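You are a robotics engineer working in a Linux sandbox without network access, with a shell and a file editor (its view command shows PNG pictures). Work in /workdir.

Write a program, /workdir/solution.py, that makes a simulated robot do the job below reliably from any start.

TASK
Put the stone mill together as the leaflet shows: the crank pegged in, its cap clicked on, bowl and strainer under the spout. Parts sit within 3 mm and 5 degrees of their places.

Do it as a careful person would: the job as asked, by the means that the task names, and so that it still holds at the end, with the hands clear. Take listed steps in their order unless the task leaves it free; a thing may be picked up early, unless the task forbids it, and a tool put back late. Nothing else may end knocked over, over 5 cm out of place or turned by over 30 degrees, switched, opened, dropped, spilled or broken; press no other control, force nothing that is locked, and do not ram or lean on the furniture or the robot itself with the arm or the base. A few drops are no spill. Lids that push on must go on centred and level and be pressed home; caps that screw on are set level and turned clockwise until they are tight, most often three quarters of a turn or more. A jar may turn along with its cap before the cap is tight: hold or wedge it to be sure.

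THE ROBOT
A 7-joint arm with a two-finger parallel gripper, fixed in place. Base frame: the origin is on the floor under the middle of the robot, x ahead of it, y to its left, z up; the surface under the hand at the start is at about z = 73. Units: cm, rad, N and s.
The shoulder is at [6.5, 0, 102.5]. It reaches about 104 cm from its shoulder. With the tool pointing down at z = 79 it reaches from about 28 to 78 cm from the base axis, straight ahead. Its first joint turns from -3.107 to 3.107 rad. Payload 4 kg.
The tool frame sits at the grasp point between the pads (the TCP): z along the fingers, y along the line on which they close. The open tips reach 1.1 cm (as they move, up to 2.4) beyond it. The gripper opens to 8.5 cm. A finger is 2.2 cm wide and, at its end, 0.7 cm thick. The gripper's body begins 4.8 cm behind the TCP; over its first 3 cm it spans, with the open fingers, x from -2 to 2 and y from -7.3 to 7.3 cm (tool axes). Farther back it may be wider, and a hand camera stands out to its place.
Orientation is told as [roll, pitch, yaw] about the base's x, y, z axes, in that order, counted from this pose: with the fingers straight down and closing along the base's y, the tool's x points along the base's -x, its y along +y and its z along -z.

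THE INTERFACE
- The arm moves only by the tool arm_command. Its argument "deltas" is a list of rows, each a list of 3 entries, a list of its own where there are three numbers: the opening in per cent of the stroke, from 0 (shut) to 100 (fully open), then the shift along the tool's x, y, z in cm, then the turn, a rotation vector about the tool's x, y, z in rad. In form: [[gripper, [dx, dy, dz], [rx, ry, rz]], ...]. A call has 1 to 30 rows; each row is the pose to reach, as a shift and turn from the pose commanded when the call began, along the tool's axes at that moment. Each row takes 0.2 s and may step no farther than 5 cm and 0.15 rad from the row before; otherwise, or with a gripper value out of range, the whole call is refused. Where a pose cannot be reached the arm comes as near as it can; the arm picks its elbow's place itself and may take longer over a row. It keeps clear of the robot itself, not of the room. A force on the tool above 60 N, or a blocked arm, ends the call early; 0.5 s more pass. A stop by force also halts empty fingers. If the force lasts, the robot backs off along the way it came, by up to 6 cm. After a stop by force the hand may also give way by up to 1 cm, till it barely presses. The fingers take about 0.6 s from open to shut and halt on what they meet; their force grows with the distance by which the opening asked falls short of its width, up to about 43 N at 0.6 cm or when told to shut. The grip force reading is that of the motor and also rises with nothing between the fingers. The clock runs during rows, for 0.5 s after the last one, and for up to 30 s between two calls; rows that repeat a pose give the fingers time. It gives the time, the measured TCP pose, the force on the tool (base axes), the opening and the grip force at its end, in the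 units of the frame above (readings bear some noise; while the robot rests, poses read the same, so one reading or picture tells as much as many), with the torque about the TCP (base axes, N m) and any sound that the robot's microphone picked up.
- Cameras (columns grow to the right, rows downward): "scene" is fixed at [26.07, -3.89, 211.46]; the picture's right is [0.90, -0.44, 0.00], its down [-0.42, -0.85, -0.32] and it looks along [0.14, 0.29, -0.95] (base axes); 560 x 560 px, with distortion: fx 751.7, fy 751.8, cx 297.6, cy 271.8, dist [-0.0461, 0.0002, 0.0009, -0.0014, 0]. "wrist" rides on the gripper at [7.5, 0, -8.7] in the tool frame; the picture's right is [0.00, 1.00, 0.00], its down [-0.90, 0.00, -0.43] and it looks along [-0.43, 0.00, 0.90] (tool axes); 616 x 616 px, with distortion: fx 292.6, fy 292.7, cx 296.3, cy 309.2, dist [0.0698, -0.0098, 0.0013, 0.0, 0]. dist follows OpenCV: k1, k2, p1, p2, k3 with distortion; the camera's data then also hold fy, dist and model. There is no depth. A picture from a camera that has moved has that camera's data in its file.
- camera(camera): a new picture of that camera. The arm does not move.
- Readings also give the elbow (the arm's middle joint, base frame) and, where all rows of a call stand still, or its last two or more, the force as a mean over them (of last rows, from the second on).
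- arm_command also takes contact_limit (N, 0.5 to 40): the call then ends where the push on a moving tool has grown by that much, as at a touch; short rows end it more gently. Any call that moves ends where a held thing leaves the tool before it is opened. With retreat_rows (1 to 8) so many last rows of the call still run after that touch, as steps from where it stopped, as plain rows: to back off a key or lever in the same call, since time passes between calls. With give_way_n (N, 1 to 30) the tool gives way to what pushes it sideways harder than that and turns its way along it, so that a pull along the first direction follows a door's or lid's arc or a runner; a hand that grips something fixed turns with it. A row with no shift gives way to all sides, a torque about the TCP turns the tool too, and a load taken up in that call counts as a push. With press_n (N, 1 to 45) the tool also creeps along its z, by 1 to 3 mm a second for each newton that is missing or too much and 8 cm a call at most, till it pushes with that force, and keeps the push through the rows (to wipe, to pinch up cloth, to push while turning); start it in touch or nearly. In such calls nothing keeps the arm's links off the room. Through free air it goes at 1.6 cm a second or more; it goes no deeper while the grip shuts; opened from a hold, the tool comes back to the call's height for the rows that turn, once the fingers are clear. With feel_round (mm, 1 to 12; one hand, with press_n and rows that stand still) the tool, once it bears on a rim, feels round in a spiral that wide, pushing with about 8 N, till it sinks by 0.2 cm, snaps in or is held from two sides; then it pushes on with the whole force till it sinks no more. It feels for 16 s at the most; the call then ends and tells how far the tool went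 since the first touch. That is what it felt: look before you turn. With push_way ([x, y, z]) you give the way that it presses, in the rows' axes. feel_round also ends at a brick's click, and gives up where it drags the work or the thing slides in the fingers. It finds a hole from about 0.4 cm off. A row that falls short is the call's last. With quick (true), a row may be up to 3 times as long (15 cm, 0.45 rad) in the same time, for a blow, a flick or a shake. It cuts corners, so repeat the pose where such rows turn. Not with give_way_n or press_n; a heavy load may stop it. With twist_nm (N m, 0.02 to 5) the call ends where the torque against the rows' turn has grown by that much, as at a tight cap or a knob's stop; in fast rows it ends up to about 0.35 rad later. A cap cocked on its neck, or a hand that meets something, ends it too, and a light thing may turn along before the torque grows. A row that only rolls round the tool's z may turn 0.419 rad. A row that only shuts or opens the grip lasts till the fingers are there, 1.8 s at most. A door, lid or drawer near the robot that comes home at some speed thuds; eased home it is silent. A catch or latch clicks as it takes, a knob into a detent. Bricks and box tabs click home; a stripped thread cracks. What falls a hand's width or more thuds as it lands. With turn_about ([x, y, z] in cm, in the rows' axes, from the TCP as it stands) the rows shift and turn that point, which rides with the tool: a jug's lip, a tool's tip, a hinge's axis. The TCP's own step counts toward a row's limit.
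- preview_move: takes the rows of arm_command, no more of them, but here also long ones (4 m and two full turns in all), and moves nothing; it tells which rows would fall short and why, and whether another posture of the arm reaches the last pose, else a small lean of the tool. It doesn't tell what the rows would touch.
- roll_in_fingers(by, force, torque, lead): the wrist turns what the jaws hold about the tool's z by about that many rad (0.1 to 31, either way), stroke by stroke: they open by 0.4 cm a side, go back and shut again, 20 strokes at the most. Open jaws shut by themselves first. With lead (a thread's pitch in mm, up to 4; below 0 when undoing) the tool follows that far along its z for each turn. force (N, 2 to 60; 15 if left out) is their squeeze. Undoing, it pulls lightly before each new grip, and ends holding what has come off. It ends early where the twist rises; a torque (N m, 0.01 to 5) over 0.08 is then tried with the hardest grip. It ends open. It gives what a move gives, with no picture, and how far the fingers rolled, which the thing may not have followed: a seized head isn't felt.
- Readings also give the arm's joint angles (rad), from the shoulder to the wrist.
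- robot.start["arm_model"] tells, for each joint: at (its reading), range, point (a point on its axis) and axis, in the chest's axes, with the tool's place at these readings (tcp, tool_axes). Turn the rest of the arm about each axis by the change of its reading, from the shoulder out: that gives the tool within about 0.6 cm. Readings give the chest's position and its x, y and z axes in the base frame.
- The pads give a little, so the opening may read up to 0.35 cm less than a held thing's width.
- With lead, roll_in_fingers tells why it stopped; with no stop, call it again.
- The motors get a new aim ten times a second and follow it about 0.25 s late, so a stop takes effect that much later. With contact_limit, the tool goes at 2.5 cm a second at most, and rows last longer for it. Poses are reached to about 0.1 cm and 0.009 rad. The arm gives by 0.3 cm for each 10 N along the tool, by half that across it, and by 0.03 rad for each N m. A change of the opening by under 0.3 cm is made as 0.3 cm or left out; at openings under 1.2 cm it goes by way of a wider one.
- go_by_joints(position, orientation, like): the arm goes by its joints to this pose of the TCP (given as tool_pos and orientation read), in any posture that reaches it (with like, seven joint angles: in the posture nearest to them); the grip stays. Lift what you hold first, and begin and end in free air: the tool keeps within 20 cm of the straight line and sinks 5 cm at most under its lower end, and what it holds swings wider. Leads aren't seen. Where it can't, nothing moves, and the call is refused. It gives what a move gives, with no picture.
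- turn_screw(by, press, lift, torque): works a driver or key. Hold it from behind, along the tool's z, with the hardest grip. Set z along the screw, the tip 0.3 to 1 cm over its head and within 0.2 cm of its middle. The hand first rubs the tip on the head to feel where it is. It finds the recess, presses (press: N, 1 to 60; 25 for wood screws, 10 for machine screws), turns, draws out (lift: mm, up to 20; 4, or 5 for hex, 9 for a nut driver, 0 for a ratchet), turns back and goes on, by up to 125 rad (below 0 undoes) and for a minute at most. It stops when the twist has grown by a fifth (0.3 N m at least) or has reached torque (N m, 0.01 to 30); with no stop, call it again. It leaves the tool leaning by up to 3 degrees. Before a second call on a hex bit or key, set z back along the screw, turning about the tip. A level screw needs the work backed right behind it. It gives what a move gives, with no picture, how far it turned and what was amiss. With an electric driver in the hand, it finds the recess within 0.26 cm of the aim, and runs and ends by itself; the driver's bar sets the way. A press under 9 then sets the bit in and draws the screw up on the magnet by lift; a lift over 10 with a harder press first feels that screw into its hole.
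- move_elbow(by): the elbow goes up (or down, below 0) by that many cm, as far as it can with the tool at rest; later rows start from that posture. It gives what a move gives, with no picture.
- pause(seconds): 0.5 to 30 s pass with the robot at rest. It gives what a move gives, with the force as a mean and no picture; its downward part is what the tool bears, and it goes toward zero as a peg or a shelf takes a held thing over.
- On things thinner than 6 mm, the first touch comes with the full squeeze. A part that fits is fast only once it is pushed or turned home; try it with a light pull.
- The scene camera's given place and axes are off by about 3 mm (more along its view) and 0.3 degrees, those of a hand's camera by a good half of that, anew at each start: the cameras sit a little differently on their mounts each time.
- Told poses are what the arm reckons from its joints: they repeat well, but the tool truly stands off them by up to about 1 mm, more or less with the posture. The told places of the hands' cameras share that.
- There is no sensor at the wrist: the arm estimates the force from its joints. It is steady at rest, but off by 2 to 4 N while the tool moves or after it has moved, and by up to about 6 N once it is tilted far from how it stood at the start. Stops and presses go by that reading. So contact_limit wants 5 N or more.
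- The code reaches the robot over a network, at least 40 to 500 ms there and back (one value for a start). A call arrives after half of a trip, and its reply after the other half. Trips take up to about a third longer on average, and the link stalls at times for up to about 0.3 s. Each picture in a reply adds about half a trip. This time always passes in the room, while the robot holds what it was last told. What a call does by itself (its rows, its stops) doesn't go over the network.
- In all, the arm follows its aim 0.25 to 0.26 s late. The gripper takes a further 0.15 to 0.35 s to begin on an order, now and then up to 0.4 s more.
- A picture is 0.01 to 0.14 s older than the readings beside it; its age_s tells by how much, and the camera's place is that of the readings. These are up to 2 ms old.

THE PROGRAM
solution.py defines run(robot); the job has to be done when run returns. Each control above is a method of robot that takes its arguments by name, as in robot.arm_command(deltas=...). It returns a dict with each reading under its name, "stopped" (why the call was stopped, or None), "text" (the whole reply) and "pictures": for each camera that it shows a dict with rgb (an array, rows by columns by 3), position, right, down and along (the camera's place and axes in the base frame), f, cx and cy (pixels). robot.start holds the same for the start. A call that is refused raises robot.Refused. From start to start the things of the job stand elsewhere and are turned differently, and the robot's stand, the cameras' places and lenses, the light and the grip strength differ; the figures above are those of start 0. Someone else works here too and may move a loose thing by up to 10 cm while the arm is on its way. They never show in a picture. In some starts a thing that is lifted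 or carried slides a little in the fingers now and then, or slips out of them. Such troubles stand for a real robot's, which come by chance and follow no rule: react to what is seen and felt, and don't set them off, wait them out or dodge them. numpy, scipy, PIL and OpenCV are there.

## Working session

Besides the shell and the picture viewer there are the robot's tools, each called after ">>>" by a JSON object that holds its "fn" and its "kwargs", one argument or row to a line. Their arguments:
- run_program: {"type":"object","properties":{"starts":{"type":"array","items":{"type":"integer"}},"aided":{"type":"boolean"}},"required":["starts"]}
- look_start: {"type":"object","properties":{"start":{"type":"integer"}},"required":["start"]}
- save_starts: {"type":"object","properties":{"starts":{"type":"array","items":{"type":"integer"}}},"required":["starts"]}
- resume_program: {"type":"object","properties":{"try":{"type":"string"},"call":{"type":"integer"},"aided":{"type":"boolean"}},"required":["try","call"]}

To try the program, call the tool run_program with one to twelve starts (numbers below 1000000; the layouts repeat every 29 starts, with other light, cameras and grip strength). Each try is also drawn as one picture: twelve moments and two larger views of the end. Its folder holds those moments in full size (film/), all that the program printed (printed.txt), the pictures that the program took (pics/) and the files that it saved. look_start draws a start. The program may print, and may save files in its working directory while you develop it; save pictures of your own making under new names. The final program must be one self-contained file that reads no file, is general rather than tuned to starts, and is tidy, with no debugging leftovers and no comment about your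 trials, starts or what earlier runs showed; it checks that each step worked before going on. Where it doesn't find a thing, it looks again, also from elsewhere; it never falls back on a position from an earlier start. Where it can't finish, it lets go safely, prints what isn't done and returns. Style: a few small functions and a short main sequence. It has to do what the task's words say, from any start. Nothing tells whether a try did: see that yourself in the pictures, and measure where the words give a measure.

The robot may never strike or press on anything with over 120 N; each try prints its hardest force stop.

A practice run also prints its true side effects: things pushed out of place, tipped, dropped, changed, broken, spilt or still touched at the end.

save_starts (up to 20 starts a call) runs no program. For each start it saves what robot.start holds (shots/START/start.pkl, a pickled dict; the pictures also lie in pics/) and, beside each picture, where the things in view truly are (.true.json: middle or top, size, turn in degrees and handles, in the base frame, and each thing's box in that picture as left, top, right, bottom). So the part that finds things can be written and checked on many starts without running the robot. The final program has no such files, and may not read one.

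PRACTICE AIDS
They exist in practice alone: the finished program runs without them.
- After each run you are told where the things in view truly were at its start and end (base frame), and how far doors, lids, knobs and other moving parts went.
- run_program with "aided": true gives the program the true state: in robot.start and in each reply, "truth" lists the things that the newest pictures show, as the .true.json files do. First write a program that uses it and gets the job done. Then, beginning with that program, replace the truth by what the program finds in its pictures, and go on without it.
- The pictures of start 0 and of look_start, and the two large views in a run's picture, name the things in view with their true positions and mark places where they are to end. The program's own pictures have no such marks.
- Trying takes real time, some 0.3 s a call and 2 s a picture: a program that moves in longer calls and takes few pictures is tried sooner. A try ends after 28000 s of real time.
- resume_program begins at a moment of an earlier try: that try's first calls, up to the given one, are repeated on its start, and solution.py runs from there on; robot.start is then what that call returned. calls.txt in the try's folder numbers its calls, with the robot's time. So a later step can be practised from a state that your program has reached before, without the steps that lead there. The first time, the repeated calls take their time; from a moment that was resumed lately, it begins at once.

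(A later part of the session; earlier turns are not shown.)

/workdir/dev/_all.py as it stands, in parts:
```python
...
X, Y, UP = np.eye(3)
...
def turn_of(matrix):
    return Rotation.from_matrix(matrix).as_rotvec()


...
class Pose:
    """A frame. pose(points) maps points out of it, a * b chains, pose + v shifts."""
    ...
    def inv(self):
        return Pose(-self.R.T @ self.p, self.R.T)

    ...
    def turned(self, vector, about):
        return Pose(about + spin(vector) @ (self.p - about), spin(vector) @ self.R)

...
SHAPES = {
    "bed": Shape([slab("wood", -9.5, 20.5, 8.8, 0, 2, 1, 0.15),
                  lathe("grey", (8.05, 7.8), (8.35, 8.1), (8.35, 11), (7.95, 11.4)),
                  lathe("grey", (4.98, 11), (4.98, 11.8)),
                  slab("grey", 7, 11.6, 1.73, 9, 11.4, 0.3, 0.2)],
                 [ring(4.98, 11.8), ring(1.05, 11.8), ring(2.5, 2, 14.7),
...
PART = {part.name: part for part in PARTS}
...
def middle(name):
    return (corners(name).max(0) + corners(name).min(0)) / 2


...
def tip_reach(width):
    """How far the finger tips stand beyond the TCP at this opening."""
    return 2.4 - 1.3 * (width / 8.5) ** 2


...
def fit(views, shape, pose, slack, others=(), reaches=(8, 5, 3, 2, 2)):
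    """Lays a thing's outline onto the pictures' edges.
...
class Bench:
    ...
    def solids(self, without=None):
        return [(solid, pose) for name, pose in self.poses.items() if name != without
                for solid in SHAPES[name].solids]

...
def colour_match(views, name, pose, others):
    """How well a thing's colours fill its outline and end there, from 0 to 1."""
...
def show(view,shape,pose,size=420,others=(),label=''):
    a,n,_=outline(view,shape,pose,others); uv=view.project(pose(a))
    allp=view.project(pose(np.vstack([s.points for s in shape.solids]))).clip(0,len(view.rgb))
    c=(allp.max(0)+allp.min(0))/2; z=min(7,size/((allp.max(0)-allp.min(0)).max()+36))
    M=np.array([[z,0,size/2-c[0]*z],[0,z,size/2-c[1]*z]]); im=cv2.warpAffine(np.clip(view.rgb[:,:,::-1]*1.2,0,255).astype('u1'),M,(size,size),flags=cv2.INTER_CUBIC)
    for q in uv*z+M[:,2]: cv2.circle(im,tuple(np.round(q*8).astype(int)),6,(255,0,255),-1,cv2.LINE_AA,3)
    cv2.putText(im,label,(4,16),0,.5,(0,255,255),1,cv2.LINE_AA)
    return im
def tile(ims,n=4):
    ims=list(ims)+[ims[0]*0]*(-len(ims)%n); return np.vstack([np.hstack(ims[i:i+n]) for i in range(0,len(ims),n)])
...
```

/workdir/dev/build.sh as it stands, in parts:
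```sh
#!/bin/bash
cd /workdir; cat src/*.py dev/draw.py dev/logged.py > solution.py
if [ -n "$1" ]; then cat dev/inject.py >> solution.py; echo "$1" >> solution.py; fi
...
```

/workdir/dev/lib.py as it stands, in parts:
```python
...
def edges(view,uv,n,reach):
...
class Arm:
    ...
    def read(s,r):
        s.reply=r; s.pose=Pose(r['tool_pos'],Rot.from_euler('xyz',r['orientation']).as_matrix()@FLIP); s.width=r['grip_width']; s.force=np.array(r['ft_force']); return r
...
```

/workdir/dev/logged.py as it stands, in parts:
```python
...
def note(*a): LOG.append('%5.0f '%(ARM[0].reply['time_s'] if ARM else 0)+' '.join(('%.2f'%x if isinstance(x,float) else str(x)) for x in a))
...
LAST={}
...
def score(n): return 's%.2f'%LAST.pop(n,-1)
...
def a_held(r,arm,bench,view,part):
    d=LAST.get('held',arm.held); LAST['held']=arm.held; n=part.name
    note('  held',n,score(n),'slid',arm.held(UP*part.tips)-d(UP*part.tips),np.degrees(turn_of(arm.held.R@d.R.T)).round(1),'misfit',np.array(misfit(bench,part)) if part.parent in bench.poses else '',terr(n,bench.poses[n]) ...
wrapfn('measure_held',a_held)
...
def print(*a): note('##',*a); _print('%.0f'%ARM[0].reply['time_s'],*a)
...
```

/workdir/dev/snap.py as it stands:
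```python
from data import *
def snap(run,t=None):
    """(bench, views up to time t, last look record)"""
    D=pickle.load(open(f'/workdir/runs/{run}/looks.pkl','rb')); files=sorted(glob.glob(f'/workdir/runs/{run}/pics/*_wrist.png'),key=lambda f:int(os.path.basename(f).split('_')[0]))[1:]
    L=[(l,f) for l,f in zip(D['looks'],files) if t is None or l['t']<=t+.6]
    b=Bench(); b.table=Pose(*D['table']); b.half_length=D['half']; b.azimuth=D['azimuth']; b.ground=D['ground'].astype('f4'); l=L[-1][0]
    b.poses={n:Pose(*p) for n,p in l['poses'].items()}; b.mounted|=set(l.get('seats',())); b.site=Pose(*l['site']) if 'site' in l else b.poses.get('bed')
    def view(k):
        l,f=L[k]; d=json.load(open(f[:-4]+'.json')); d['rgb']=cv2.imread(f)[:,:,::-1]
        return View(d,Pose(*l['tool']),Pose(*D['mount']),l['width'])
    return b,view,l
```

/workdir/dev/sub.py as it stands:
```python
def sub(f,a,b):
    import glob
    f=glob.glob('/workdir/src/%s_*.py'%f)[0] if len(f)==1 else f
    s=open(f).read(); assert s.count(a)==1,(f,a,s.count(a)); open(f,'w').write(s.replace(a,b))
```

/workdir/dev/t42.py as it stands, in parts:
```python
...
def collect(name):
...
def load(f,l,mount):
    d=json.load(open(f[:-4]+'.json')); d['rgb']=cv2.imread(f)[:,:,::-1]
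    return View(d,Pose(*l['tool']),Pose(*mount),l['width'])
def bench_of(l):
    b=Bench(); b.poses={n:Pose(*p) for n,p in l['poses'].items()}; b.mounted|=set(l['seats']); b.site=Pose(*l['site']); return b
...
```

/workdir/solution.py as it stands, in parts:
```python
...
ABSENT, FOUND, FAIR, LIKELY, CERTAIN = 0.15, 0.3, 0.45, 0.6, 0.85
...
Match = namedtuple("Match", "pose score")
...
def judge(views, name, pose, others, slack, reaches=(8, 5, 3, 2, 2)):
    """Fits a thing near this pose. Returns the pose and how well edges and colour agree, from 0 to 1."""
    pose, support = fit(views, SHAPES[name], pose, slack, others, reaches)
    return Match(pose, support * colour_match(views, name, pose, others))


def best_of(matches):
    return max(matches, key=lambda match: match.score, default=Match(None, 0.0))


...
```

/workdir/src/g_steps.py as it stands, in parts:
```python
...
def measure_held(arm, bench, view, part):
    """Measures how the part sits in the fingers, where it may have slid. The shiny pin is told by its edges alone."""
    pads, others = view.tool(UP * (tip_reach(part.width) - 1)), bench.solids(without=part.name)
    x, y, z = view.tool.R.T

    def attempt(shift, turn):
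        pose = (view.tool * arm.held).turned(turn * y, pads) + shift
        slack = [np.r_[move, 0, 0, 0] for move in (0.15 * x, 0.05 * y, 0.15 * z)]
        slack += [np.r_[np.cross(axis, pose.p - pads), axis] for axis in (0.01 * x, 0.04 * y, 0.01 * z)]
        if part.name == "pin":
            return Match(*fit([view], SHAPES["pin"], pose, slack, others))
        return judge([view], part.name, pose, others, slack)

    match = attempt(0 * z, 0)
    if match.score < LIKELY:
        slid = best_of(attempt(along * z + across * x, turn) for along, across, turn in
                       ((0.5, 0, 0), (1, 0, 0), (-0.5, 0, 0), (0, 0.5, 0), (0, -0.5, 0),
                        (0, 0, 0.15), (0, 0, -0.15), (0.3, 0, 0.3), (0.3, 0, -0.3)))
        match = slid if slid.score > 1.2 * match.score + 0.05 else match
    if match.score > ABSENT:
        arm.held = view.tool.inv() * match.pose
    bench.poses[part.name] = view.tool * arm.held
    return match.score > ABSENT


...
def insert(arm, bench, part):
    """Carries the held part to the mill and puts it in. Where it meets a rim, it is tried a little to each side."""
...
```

```bash
cd /workdir/dev && cat > t46.py <<'E'
from t42 import *
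run,T,name=sys.argv[1],float(sys.argv[2]),sys.argv[3]; part=PART[name]
D=pickle.load(open(f'/workdir/runs/{run}/looks.pkl','rb')); L=D['looks']
files=sorted(glob.glob(f'/workdir/runs/{run}/pics/*_wrist.png'),key=lambda f:int(os.path.basename(f).split('_')[0]))[-len(L):]
k=min(range(len(L)),key=lambda i:abs(L[i]['t']-T)); l=L[k]; view=load(files[k],l,D['mount']); b=bench_of(l); tool=view.tool; h0=Pose(*l['held'])
pads = tool(UP * (tip_reach(part.width) - 1)); x, y, z = tool.R.T; ims=[]
for along,across,turn in ((0,0,0),(0.5, 0, 0), (1, 0, 0), (-0.5, 0, 0), (0, 0.5, 0), (0, -0.5, 0),(0, 0, 0.15), (0, 0, -0.15), (0.3, 0, 0.3), (0.3, 0, -0.3)):
    pose = (tool * h0).turned(turn * y, pads) + (along*z+across*x)
    slack = [np.r_[move, 0, 0, 0] for move in (0.15 * x, 0.05 * y, 0.15 * z)]
    slack += [np.r_[np.cross(axis, pose.p - pads), axis] for axis in (0.01 * x, 0.04 * y, 0.01 * z)]
    others=b.solids(without=name); p,s=fit([view],SHAPES[name],pose,slack,others); c=colour_match([view],name,p,others)
    print((along,across,turn),'%.2f %.2f'%(s,c),p(middle(name))-l['true'][name]['centre'],np.degrees(p.tilt).round(0))
    ims.append(show(view,SHAPES[name],p,300,others,'%s %.2f %.2f'%((along,across,turn),s,c)))
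cv2.imwrite('/tmp/h.png',tile(ims,5))
E
python3 t46.py 043_start117 504 peg
```

```text
(0, 0, 0) 1.00 0.38 [-0.04  0.13 -0.07] 1.0
(0.5, 0, 0) 0.87 0.40 [-0.19  0.28 -0.4 ] 3.0
(1, 0, 0) 0.42 0.52 [-0.6   0.71 -0.53] 1.0
(-0.5, 0, 0) 0.86 0.37 [ 0.09 -0.    0.22] 1.0
(0, 0.5, 0) 0.91 0.39 [0.03 0.06 0.1 ] 0.0
(0, -0.5, 0) 0.78 0.36 [-0.11  0.2  -0.31] 1.0
(0, 0, 0.15) 0.93 0.42 [-0.13  0.22 -0.  ] 6.0
(0, 0, -0.15) 0.82 0.36 [ 0.07  0.01 -0.1 ] 9.0
(0.3, 0, 0.3) 0.73 0.84 [-0.46  0.54 -0.12] 17.0
(0.3, 0, -0.3) 0.70 0.32 [ 0.1  -0.02 -0.26] 17.0
```

View /tmp/h.png

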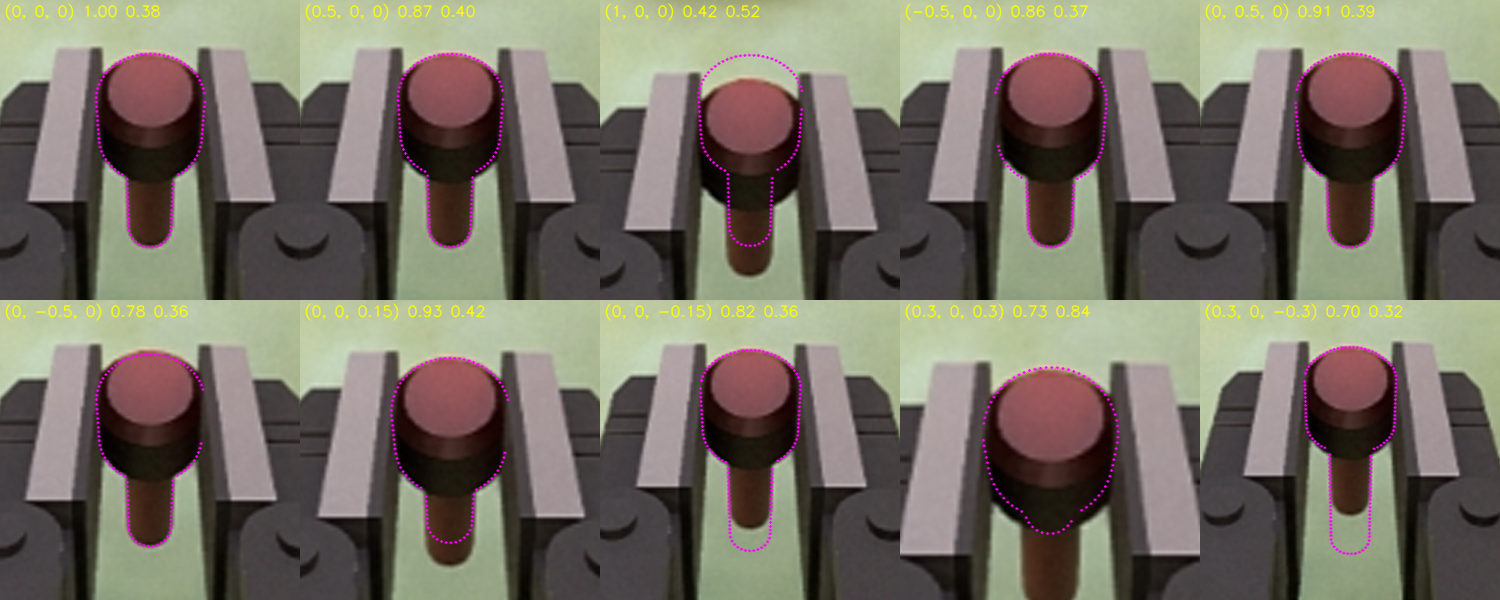

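```bash
cd /workdir/dev && cat > t45.py <<'E'
from t42 import *
for name in sys.argv[1:]:
  part=PART[name]; data=collect(name); out={}
  for run,(mount,rows) in data.items():
    n=0
    for f,l,nx,was in rows[:12]:
        if not was: h0=Pose(*l['held']); n=0
        n+=1
        if n>(2 if name!='stone' else 3) or (name=='stone' and n==1): continue
        view=load(f,l,mount); b=bench_of(l); tool=view.tool
        pads = tool(UP * (tip_reach(part.width) - 1)); x, y, z = tool.R.T; R=[]
        for along,across,turn in ((0,0,0),(0.5, 0, 0), (1, 0, 0), (-0.5, 0, 0), (0, 0.5, 0), (0, -0.5, 0),(0, 0, 0.15), (0, 0, -0.15), (0.3, 0, 0.3), (0.3, 0, -0.3)):
            pose = (tool * h0).turned(turn * y, pads) + (along*z+across*x)
            slack = [np.r_[move, 0, 0, 0] for move in (0.15 * x, 0.05 * y, 0.15 * z)]
            slack += [np.r_[np.cross(axis, pose.p - pads), axis] for axis in (0.01 * x, 0.04 * y, 0.01 * z)]
            others=b.solids(without=name); p,s=fit([view],SHAPES[name],pose,slack,others); c=colour_match([view],name,p,others)
            R.append((s,c,*(tool.inv()(p(middle(name)))-h0(middle(name)))[::2],turn_of(tool.R.T@p.R@h0.R.T)[1]))
            if len(R)==1 and s*c>.7 and np.linalg.norm(p(middle(name))-l['true'][name]['centre'])<.35: break
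        true=(tool.inv()(l['true'][name]['centre'])-h0(middle(name)))[::2]
        out[(run,l['t'],f)]=(np.array(R),true,l['true'][name]['tilt'])
  pickle.dump(out,open(f'/tmp/held_{name}.pkl','wb'))
E
(python3 t45.py bush crank peg spindle grip > /tmp/o1.txt 2>&1 &) ; python3 t45.py cap hopper bowl strainer stone; sleep 20; cat /tmp/o1.txt
cat > t47.py <<'E'
import pickle,numpy as np
np.set_printoptions(precision=2,suppress=True)
for name in 'bush stone crank peg spindle grip cap hopper bowl strainer'.split():
    out=pickle.load(open(f'/tmp/held_{name}.pkl','rb')); print(name,len(out))
    for (run,t,f),(R,true,tilt) in out.items():
        P=R[:,0]*R[:,1]; k=P.argmax(); j=R[:,0].argmax()
        a=k if P[0]<.6 and P[k]>1.2*P[0]+.05 else 0
        e=lambda i:np.linalg.norm(R[i,2:4]-true)
        if a or e(0)>.4: print(('  %s %d nom %s e%.2f| prod %s e%.2f%s| edge %s e%.2f true %s'%(run[-3:],t,R[0,:2],e(0),R[k],e(k),'*' if a else ' ',R[j,:2],e(j),true)).replace('0.','.'))
E
python3 t47.py
```

```text
bush 105
  112 186 nom [.51 .66] e.55| prod [ .64  .68 -.26  .2   .03] e.30 | edge [.64 .68] e.30 true [-.32  .5 ]
stone 102
  t84 238 nom [.37 .36] e.54| prod [ .91  1.   -.03  .63 -.01] e.22*| edge [.91 1.  ] e.22 true [.19 .6 ]
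  t84 244 nom [.42 .54] e.52| prod [ .9   1.   -.03  .63 -.01] e.20*| edge [.9 1. ] e.20 true [.17 .66]
crank 103
  t95 193 nom [.56 .91] e.13| prod [ .85  .79 -.01 -.02 -.  ] e.12*| edge [.85 .79] e.12 true [ .09 -.07]
  115 327 nom [.71 .74] e.24| prod [ .91  .78  .11  .49 -.15] e.06*| edge [.92 .78] e.06 true [.14 .53]
peg 101
  117 554 nom [1.  .4] e.01| prod [.78 .8  .2  .56 .31] e.59*| edge [1.  .4] e.01 true [-.01  .01]
spindle 98
grip 96
  114 371 nom [.54 .67] e.42| prod [ .88  1.   -.18 -.12  .03] e.32*| edge [.88 1.  ] e.32 true [ .07 -.32]
  114 371 nom [.56 .72] e.43| prod [ .9   1.   -.17 -.14  .03] e.30*| edge [.9 1. ] e.30 true [ .07 -.32]
  112 577 nom [.59 .89] e.54| prod [ .97  .99  .04 -.45  .  ] e.16*| edge [.97 .99] e.16 true [ .19 -.49]
  112 577 nom [.56 .9 ] e.55| prod [ .97  .98  .04 -.45  .  ] e.16*| edge [.97 .98] e.16 true [ .19 -.49]
cap 98
  t81 430 nom [.6  .77] e.06| prod [ .88  .73 -.22  .15  .01] e.28*| edge [.88 .73] e.28 true [-.06 -.07]
hopper 96
  t75 738 nom [.57 .39] e.36| prod [ .94  .68 -.   -.67  .  ] e.16*| edge [.94 .68] e.16 true [ .16 -.68]
  t75 738 nom [.56 .37] e.34| prod [ .93  .68 -.   -.67  .  ] e.15*| edge [.93 .68] e.15 true [ .14 -.67]
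bowl 96
  t79 776 nom [.43 .71] e.38| prod [ .66  .97 -.03  .74 -.01] e.19*| edge [.66 .97] e.19 true [-.18  .63]
  t79 776 nom [.41 .71] e.32| prod [ .67  .97 -.03  .75 -.01] e.10*| edge [.67 .97] e.10 true [-.07  .65]
  t87 546 nom [.36 .72] e.21| prod [ .73  .99 -.01  .86 -.  ] e.18*| edge [.73 .99] e.18 true [.08 .71]
  t87 546 nom [.42 .77] e.15| prod [ .71  1.   -.01  .85 -.  ] e.16*| edge [.71 1.  ] e.16 true [.07 .71]
  123 602 nom [.38 .83] e.32| prod [ .65  1.    .1   .59 -.01] e.12*| edge [.65 1.  ] e.12 true [-.01  .54]
  123 602 nom [.38 .85] e.31| prod [ .63  1.    .1   .59 -.01] e.12*| edge [.63 1.  ] e.12 true [-.01  .54]
  123 551 nom [.4 .8] e.36| prod [ .69  1.    .1   .61 -.03] e.10*| edge [.69 1.  ] e.09 true [.03 .53]
  123 551 nom [.39 .79] e.38| prod [ .71  1.    .12  .55 -.02] e.10*| edge [.71 1.  ] e.10 true [.03 .53]
strainer 94
  115 782 nom [.65 .89] e.13| prod [ .9   1.    .15 -.04  .  ] e.13*| edge [.9 1. ] e.13 true [ .04 -.12]
  115 782 nom [.66 .9 ] e.13| prod [ .88  1.    .15 -.04  .  ] e.13*| edge [.88 1.  ] e.13 true [ .04 -.12]
```

```bash
cd /workdir/dev && cat > t47.py <<'E'
import pickle,numpy as np
np.set_printoptions(precision=2,suppress=True)
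for name in 'bush pin stone crank peg spindle grip cap hopper bowl strainer'.split():
    out=pickle.load(open(f'/tmp/held_{name}.pkl','rb')); print(name,len(out),'support pct',np.percentile([R[0,0] for R,_,_ in out.values()],[5,25,50]),'min prod %.2f'%min((R[:,0]*R[:,1])[R[:,0].argmax()] for R,_,_ in out.values()))
    for (run,t,f),(R,true,tilt) in out.items():
        P=R[:,0]*R[:,1]; k=P.argmax(); j=R[:,0].argmax()
        a=k if P[0]<.6 and P[k]>1.2*P[0]+.05 else 0
        b=j if R[0,0]<.75 and R[j,0]>1.15*R[0,0]+.05 else 0
        e=lambda i:np.linalg.norm(R[i,2:4]-true)
        if abs(e(a)-e(b))>.02: print(('  %s %d nom %s old e%.2f new %s e%.2f true %s'%(run[-3:],t,R[0,:2],e(a),R[b],e(b),true)).replace('0.','.'))
E
python3 t47.py
```

```text
bush 105 support pct [0.74 0.8  0.82] min prod 0.43
  112 186 nom [.51 .66] old e.55 new [ .64  .68 -.26  .2   .03] e.30 true [-.32  .5 ]
pin 130 support pct [0.73 0.83 0.88] min prod 0.25
  t57 113 nom [.66 1.  ] old e.03 new [ .93  1.    .21 -.    .14] e.21 true [ .   -.03]
  t60 146 nom [.6 1. ] old e.19 new [ .78  1.   -.08 -.58  .01] e.70 true [-.16  .11]
  112 123 nom [.87 .28] old e1.06 new [ .87  .28 -.09 -.01 -.01] e.10 true [-.01 -.06]
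  112 127 nom [.86 .36] old e.99 new [ .86  .36 -.07 -.03  .  ] e.05 true [-.04 -.07]
  112 137 nom [.89 .34] old e.43 new [ .89  .34 -.07 -.02 -.  ] e.10 true [-.1  -.12]
  112 141 nom [.91 .33] old e1.01 new [ .91  .33 -.08 -.02  .  ] e.06 true [-.12 -.05]
  112 143 nom [.94 .39] old e1.07 new [ .94  .39 -.07 -.02  .  ] e.08 true [-.04 -.09]
  112 145 nom [.91 .4 ] old e1.10 new [ .91  .4  -.06 -.02  .  ] e.09 true [-.04 -.11]
  113 125 nom [.71 1.  ] old e.06 new [ .91  1.    .19 -.01  .14] e.23 true [-.02 -.09]
stone 102 support pct [0.76 0.85 0.88] min prod 0.70
crank 103 support pct [0.79 0.84 0.87] min prod 0.42
peg 101 support pct [0.72 0.92 0.96] min prod 0.40
  117 554 nom [1.  .4] old e.59 new [ 1.    .4   .01  .   -.01] e.01 true [-.01  .01]
spindle 98 support pct [0.76 0.83 0.88] min prod 0.46
grip 96 support pct [0.79 0.84 0.88] min prod 0.72
cap 98 support pct [0.64 0.79 0.89] min prod 0.27
  t61 590 nom [.43 .82] old e.38 new [.56 .58 .23 .27 .3 ] e.76 true [-.02 -.45]
  t61 590 nom [.42 .84] old e.37 new [.56 .48 .19 1.09 .02] e1.57 true [-.02 -.46]
  t81 430 nom [.62 .74] old e.05 new [ .86  .68 -.22  .15  .01] e.28 true [-.06 -.07]
hopper 96 support pct [0.81 0.86 0.89] min prod 0.33
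bowl 96 support pct [0.41 0.6  0.65] min prod 0.52
strainer 94 support pct [0.75 0.82 0.85] min prod 0.43
```

```bash
cd /workdir && python3 - <<'E'
import sys; sys.path.insert(0,'dev')
from sub import sub
sub('g','''    """Measures how the part sits in the fingers, where it may have slid. The shiny pin is told by its edges alone."""
''','''    """Measures how the part sits in the fingers. It is taken to have slid only if edges and colour both say so."""
''')
sub('g','''        if part.name == "pin":
            return Match(*fit([view], SHAPES["pin"], pose, slack, others))
        return judge([view], part.name, pose, others, slack)

    match = attempt(0 * z, 0)
    if match.score < LIKELY:
        slid = best_of(attempt(along * z + across * x, turn) for along, across, turn in
                       ((0.5, 0, 0), (1, 0, 0), (-0.5, 0, 0), (0, 0.5, 0), (0, -0.5, 0),
                        (0, 0, 0.15), (0, 0, -0.15), (0.3, 0, 0.3), (0.3, 0, -0.3)))
        match''','''        return Match(*fit([view], SHAPES[part.name], pose, slack, others))

    def with_colour(edges):
        return Match(edges.pose, edges.score * colour_match([view], part.name, edges.pose, others))

    unmoved = attempt(0 * z, 0)
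    match = with_colour(unmoved)
    if match.score < LIKELY:
        moved = (attempt(along * z + across * x, turn) for along, across, turn in
                 ((0.5, 0, 0), (1, 0, 0), (-0.5, 0, 0), (0, 0.5, 0), (0, -0.5, 0),
                  (0, 0, 0.15), (0, 0, -0.15), (0.3, 0, 0.3), (0.3, 0, -0.3)))
        slid = best_of(with_colour(edges) for edges in moved if edges.score > unmoved.score)
        match''')
s=open('dev/logged.py').read()
s=s.replace("LAST={}\n","LAST={}\nwrapfn('colour_match',lambda r,views,n,*a,**k: LAST.__setitem__('c',r))\n").replace("note('  held',n,score(n),","note('  held',n,score('c'),")
open('dev/logged.py','w').write(s)
E
sed -n '/^def measure_held/,/^def bush_is/p' src/g_steps.py; dev/build.sh; echo "LIMIT=1900" >> solution.py
```

```text
def measure_held(arm, bench, view, part):
    """Measures how the part sits in the fingers. It is taken to have slid only if edges and colour both say so."""
    pads, others = view.tool(UP * (tip_reach(part.width) - 1)), bench.solids(without=part.name)
    x, y, z = view.tool.R.T

    def attempt(shift, turn):
        pose = (view.tool * arm.held).turned(turn * y, pads) + shift
        slack = [np.r_[move, 0, 0, 0] for move in (0.15 * x, 0.05 * y, 0.15 * z)]
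        slack += [np.r_[np.cross(axis, pose.p - pads), axis] for axis in (0.01 * x, 0.04 * y, 0.01 * z)]
        return Match(*fit([view], SHAPES[part.name], pose, slack, others))

    def with_colour(edges):
        return Match(edges.pose, edges.score * colour_match([view], part.name, edges.pose, others))

    unmoved = attempt(0 * z, 0)
    match = with_colour(unmoved)
    if match.score < LIKELY:
        moved = (attempt(along * z + across * x, turn) for along, across, turn in
                 ((0.5, 0, 0), (1, 0, 0), (-0.5, 0, 0), (0, 0.5, 0), (0, -0.5, 0),
                  (0, 0, 0.15), (0, 0, -0.15), (0.3, 0, 0.3), (0.3, 0, -0.3)))
        slid = best_of(with_colour(edges) for edges in moved if edges.score > unmoved.score)
        match = slid if slid.score > 1.2 * match.score + 0.05 else match
    if match.score > ABSENT:
        arm.held = view.tool.inv() * match.pose
    bench.poses[part.name] = view.tool * arm.held
    return match.score > ABSENT


def bush_is_empty(bench, views):
```

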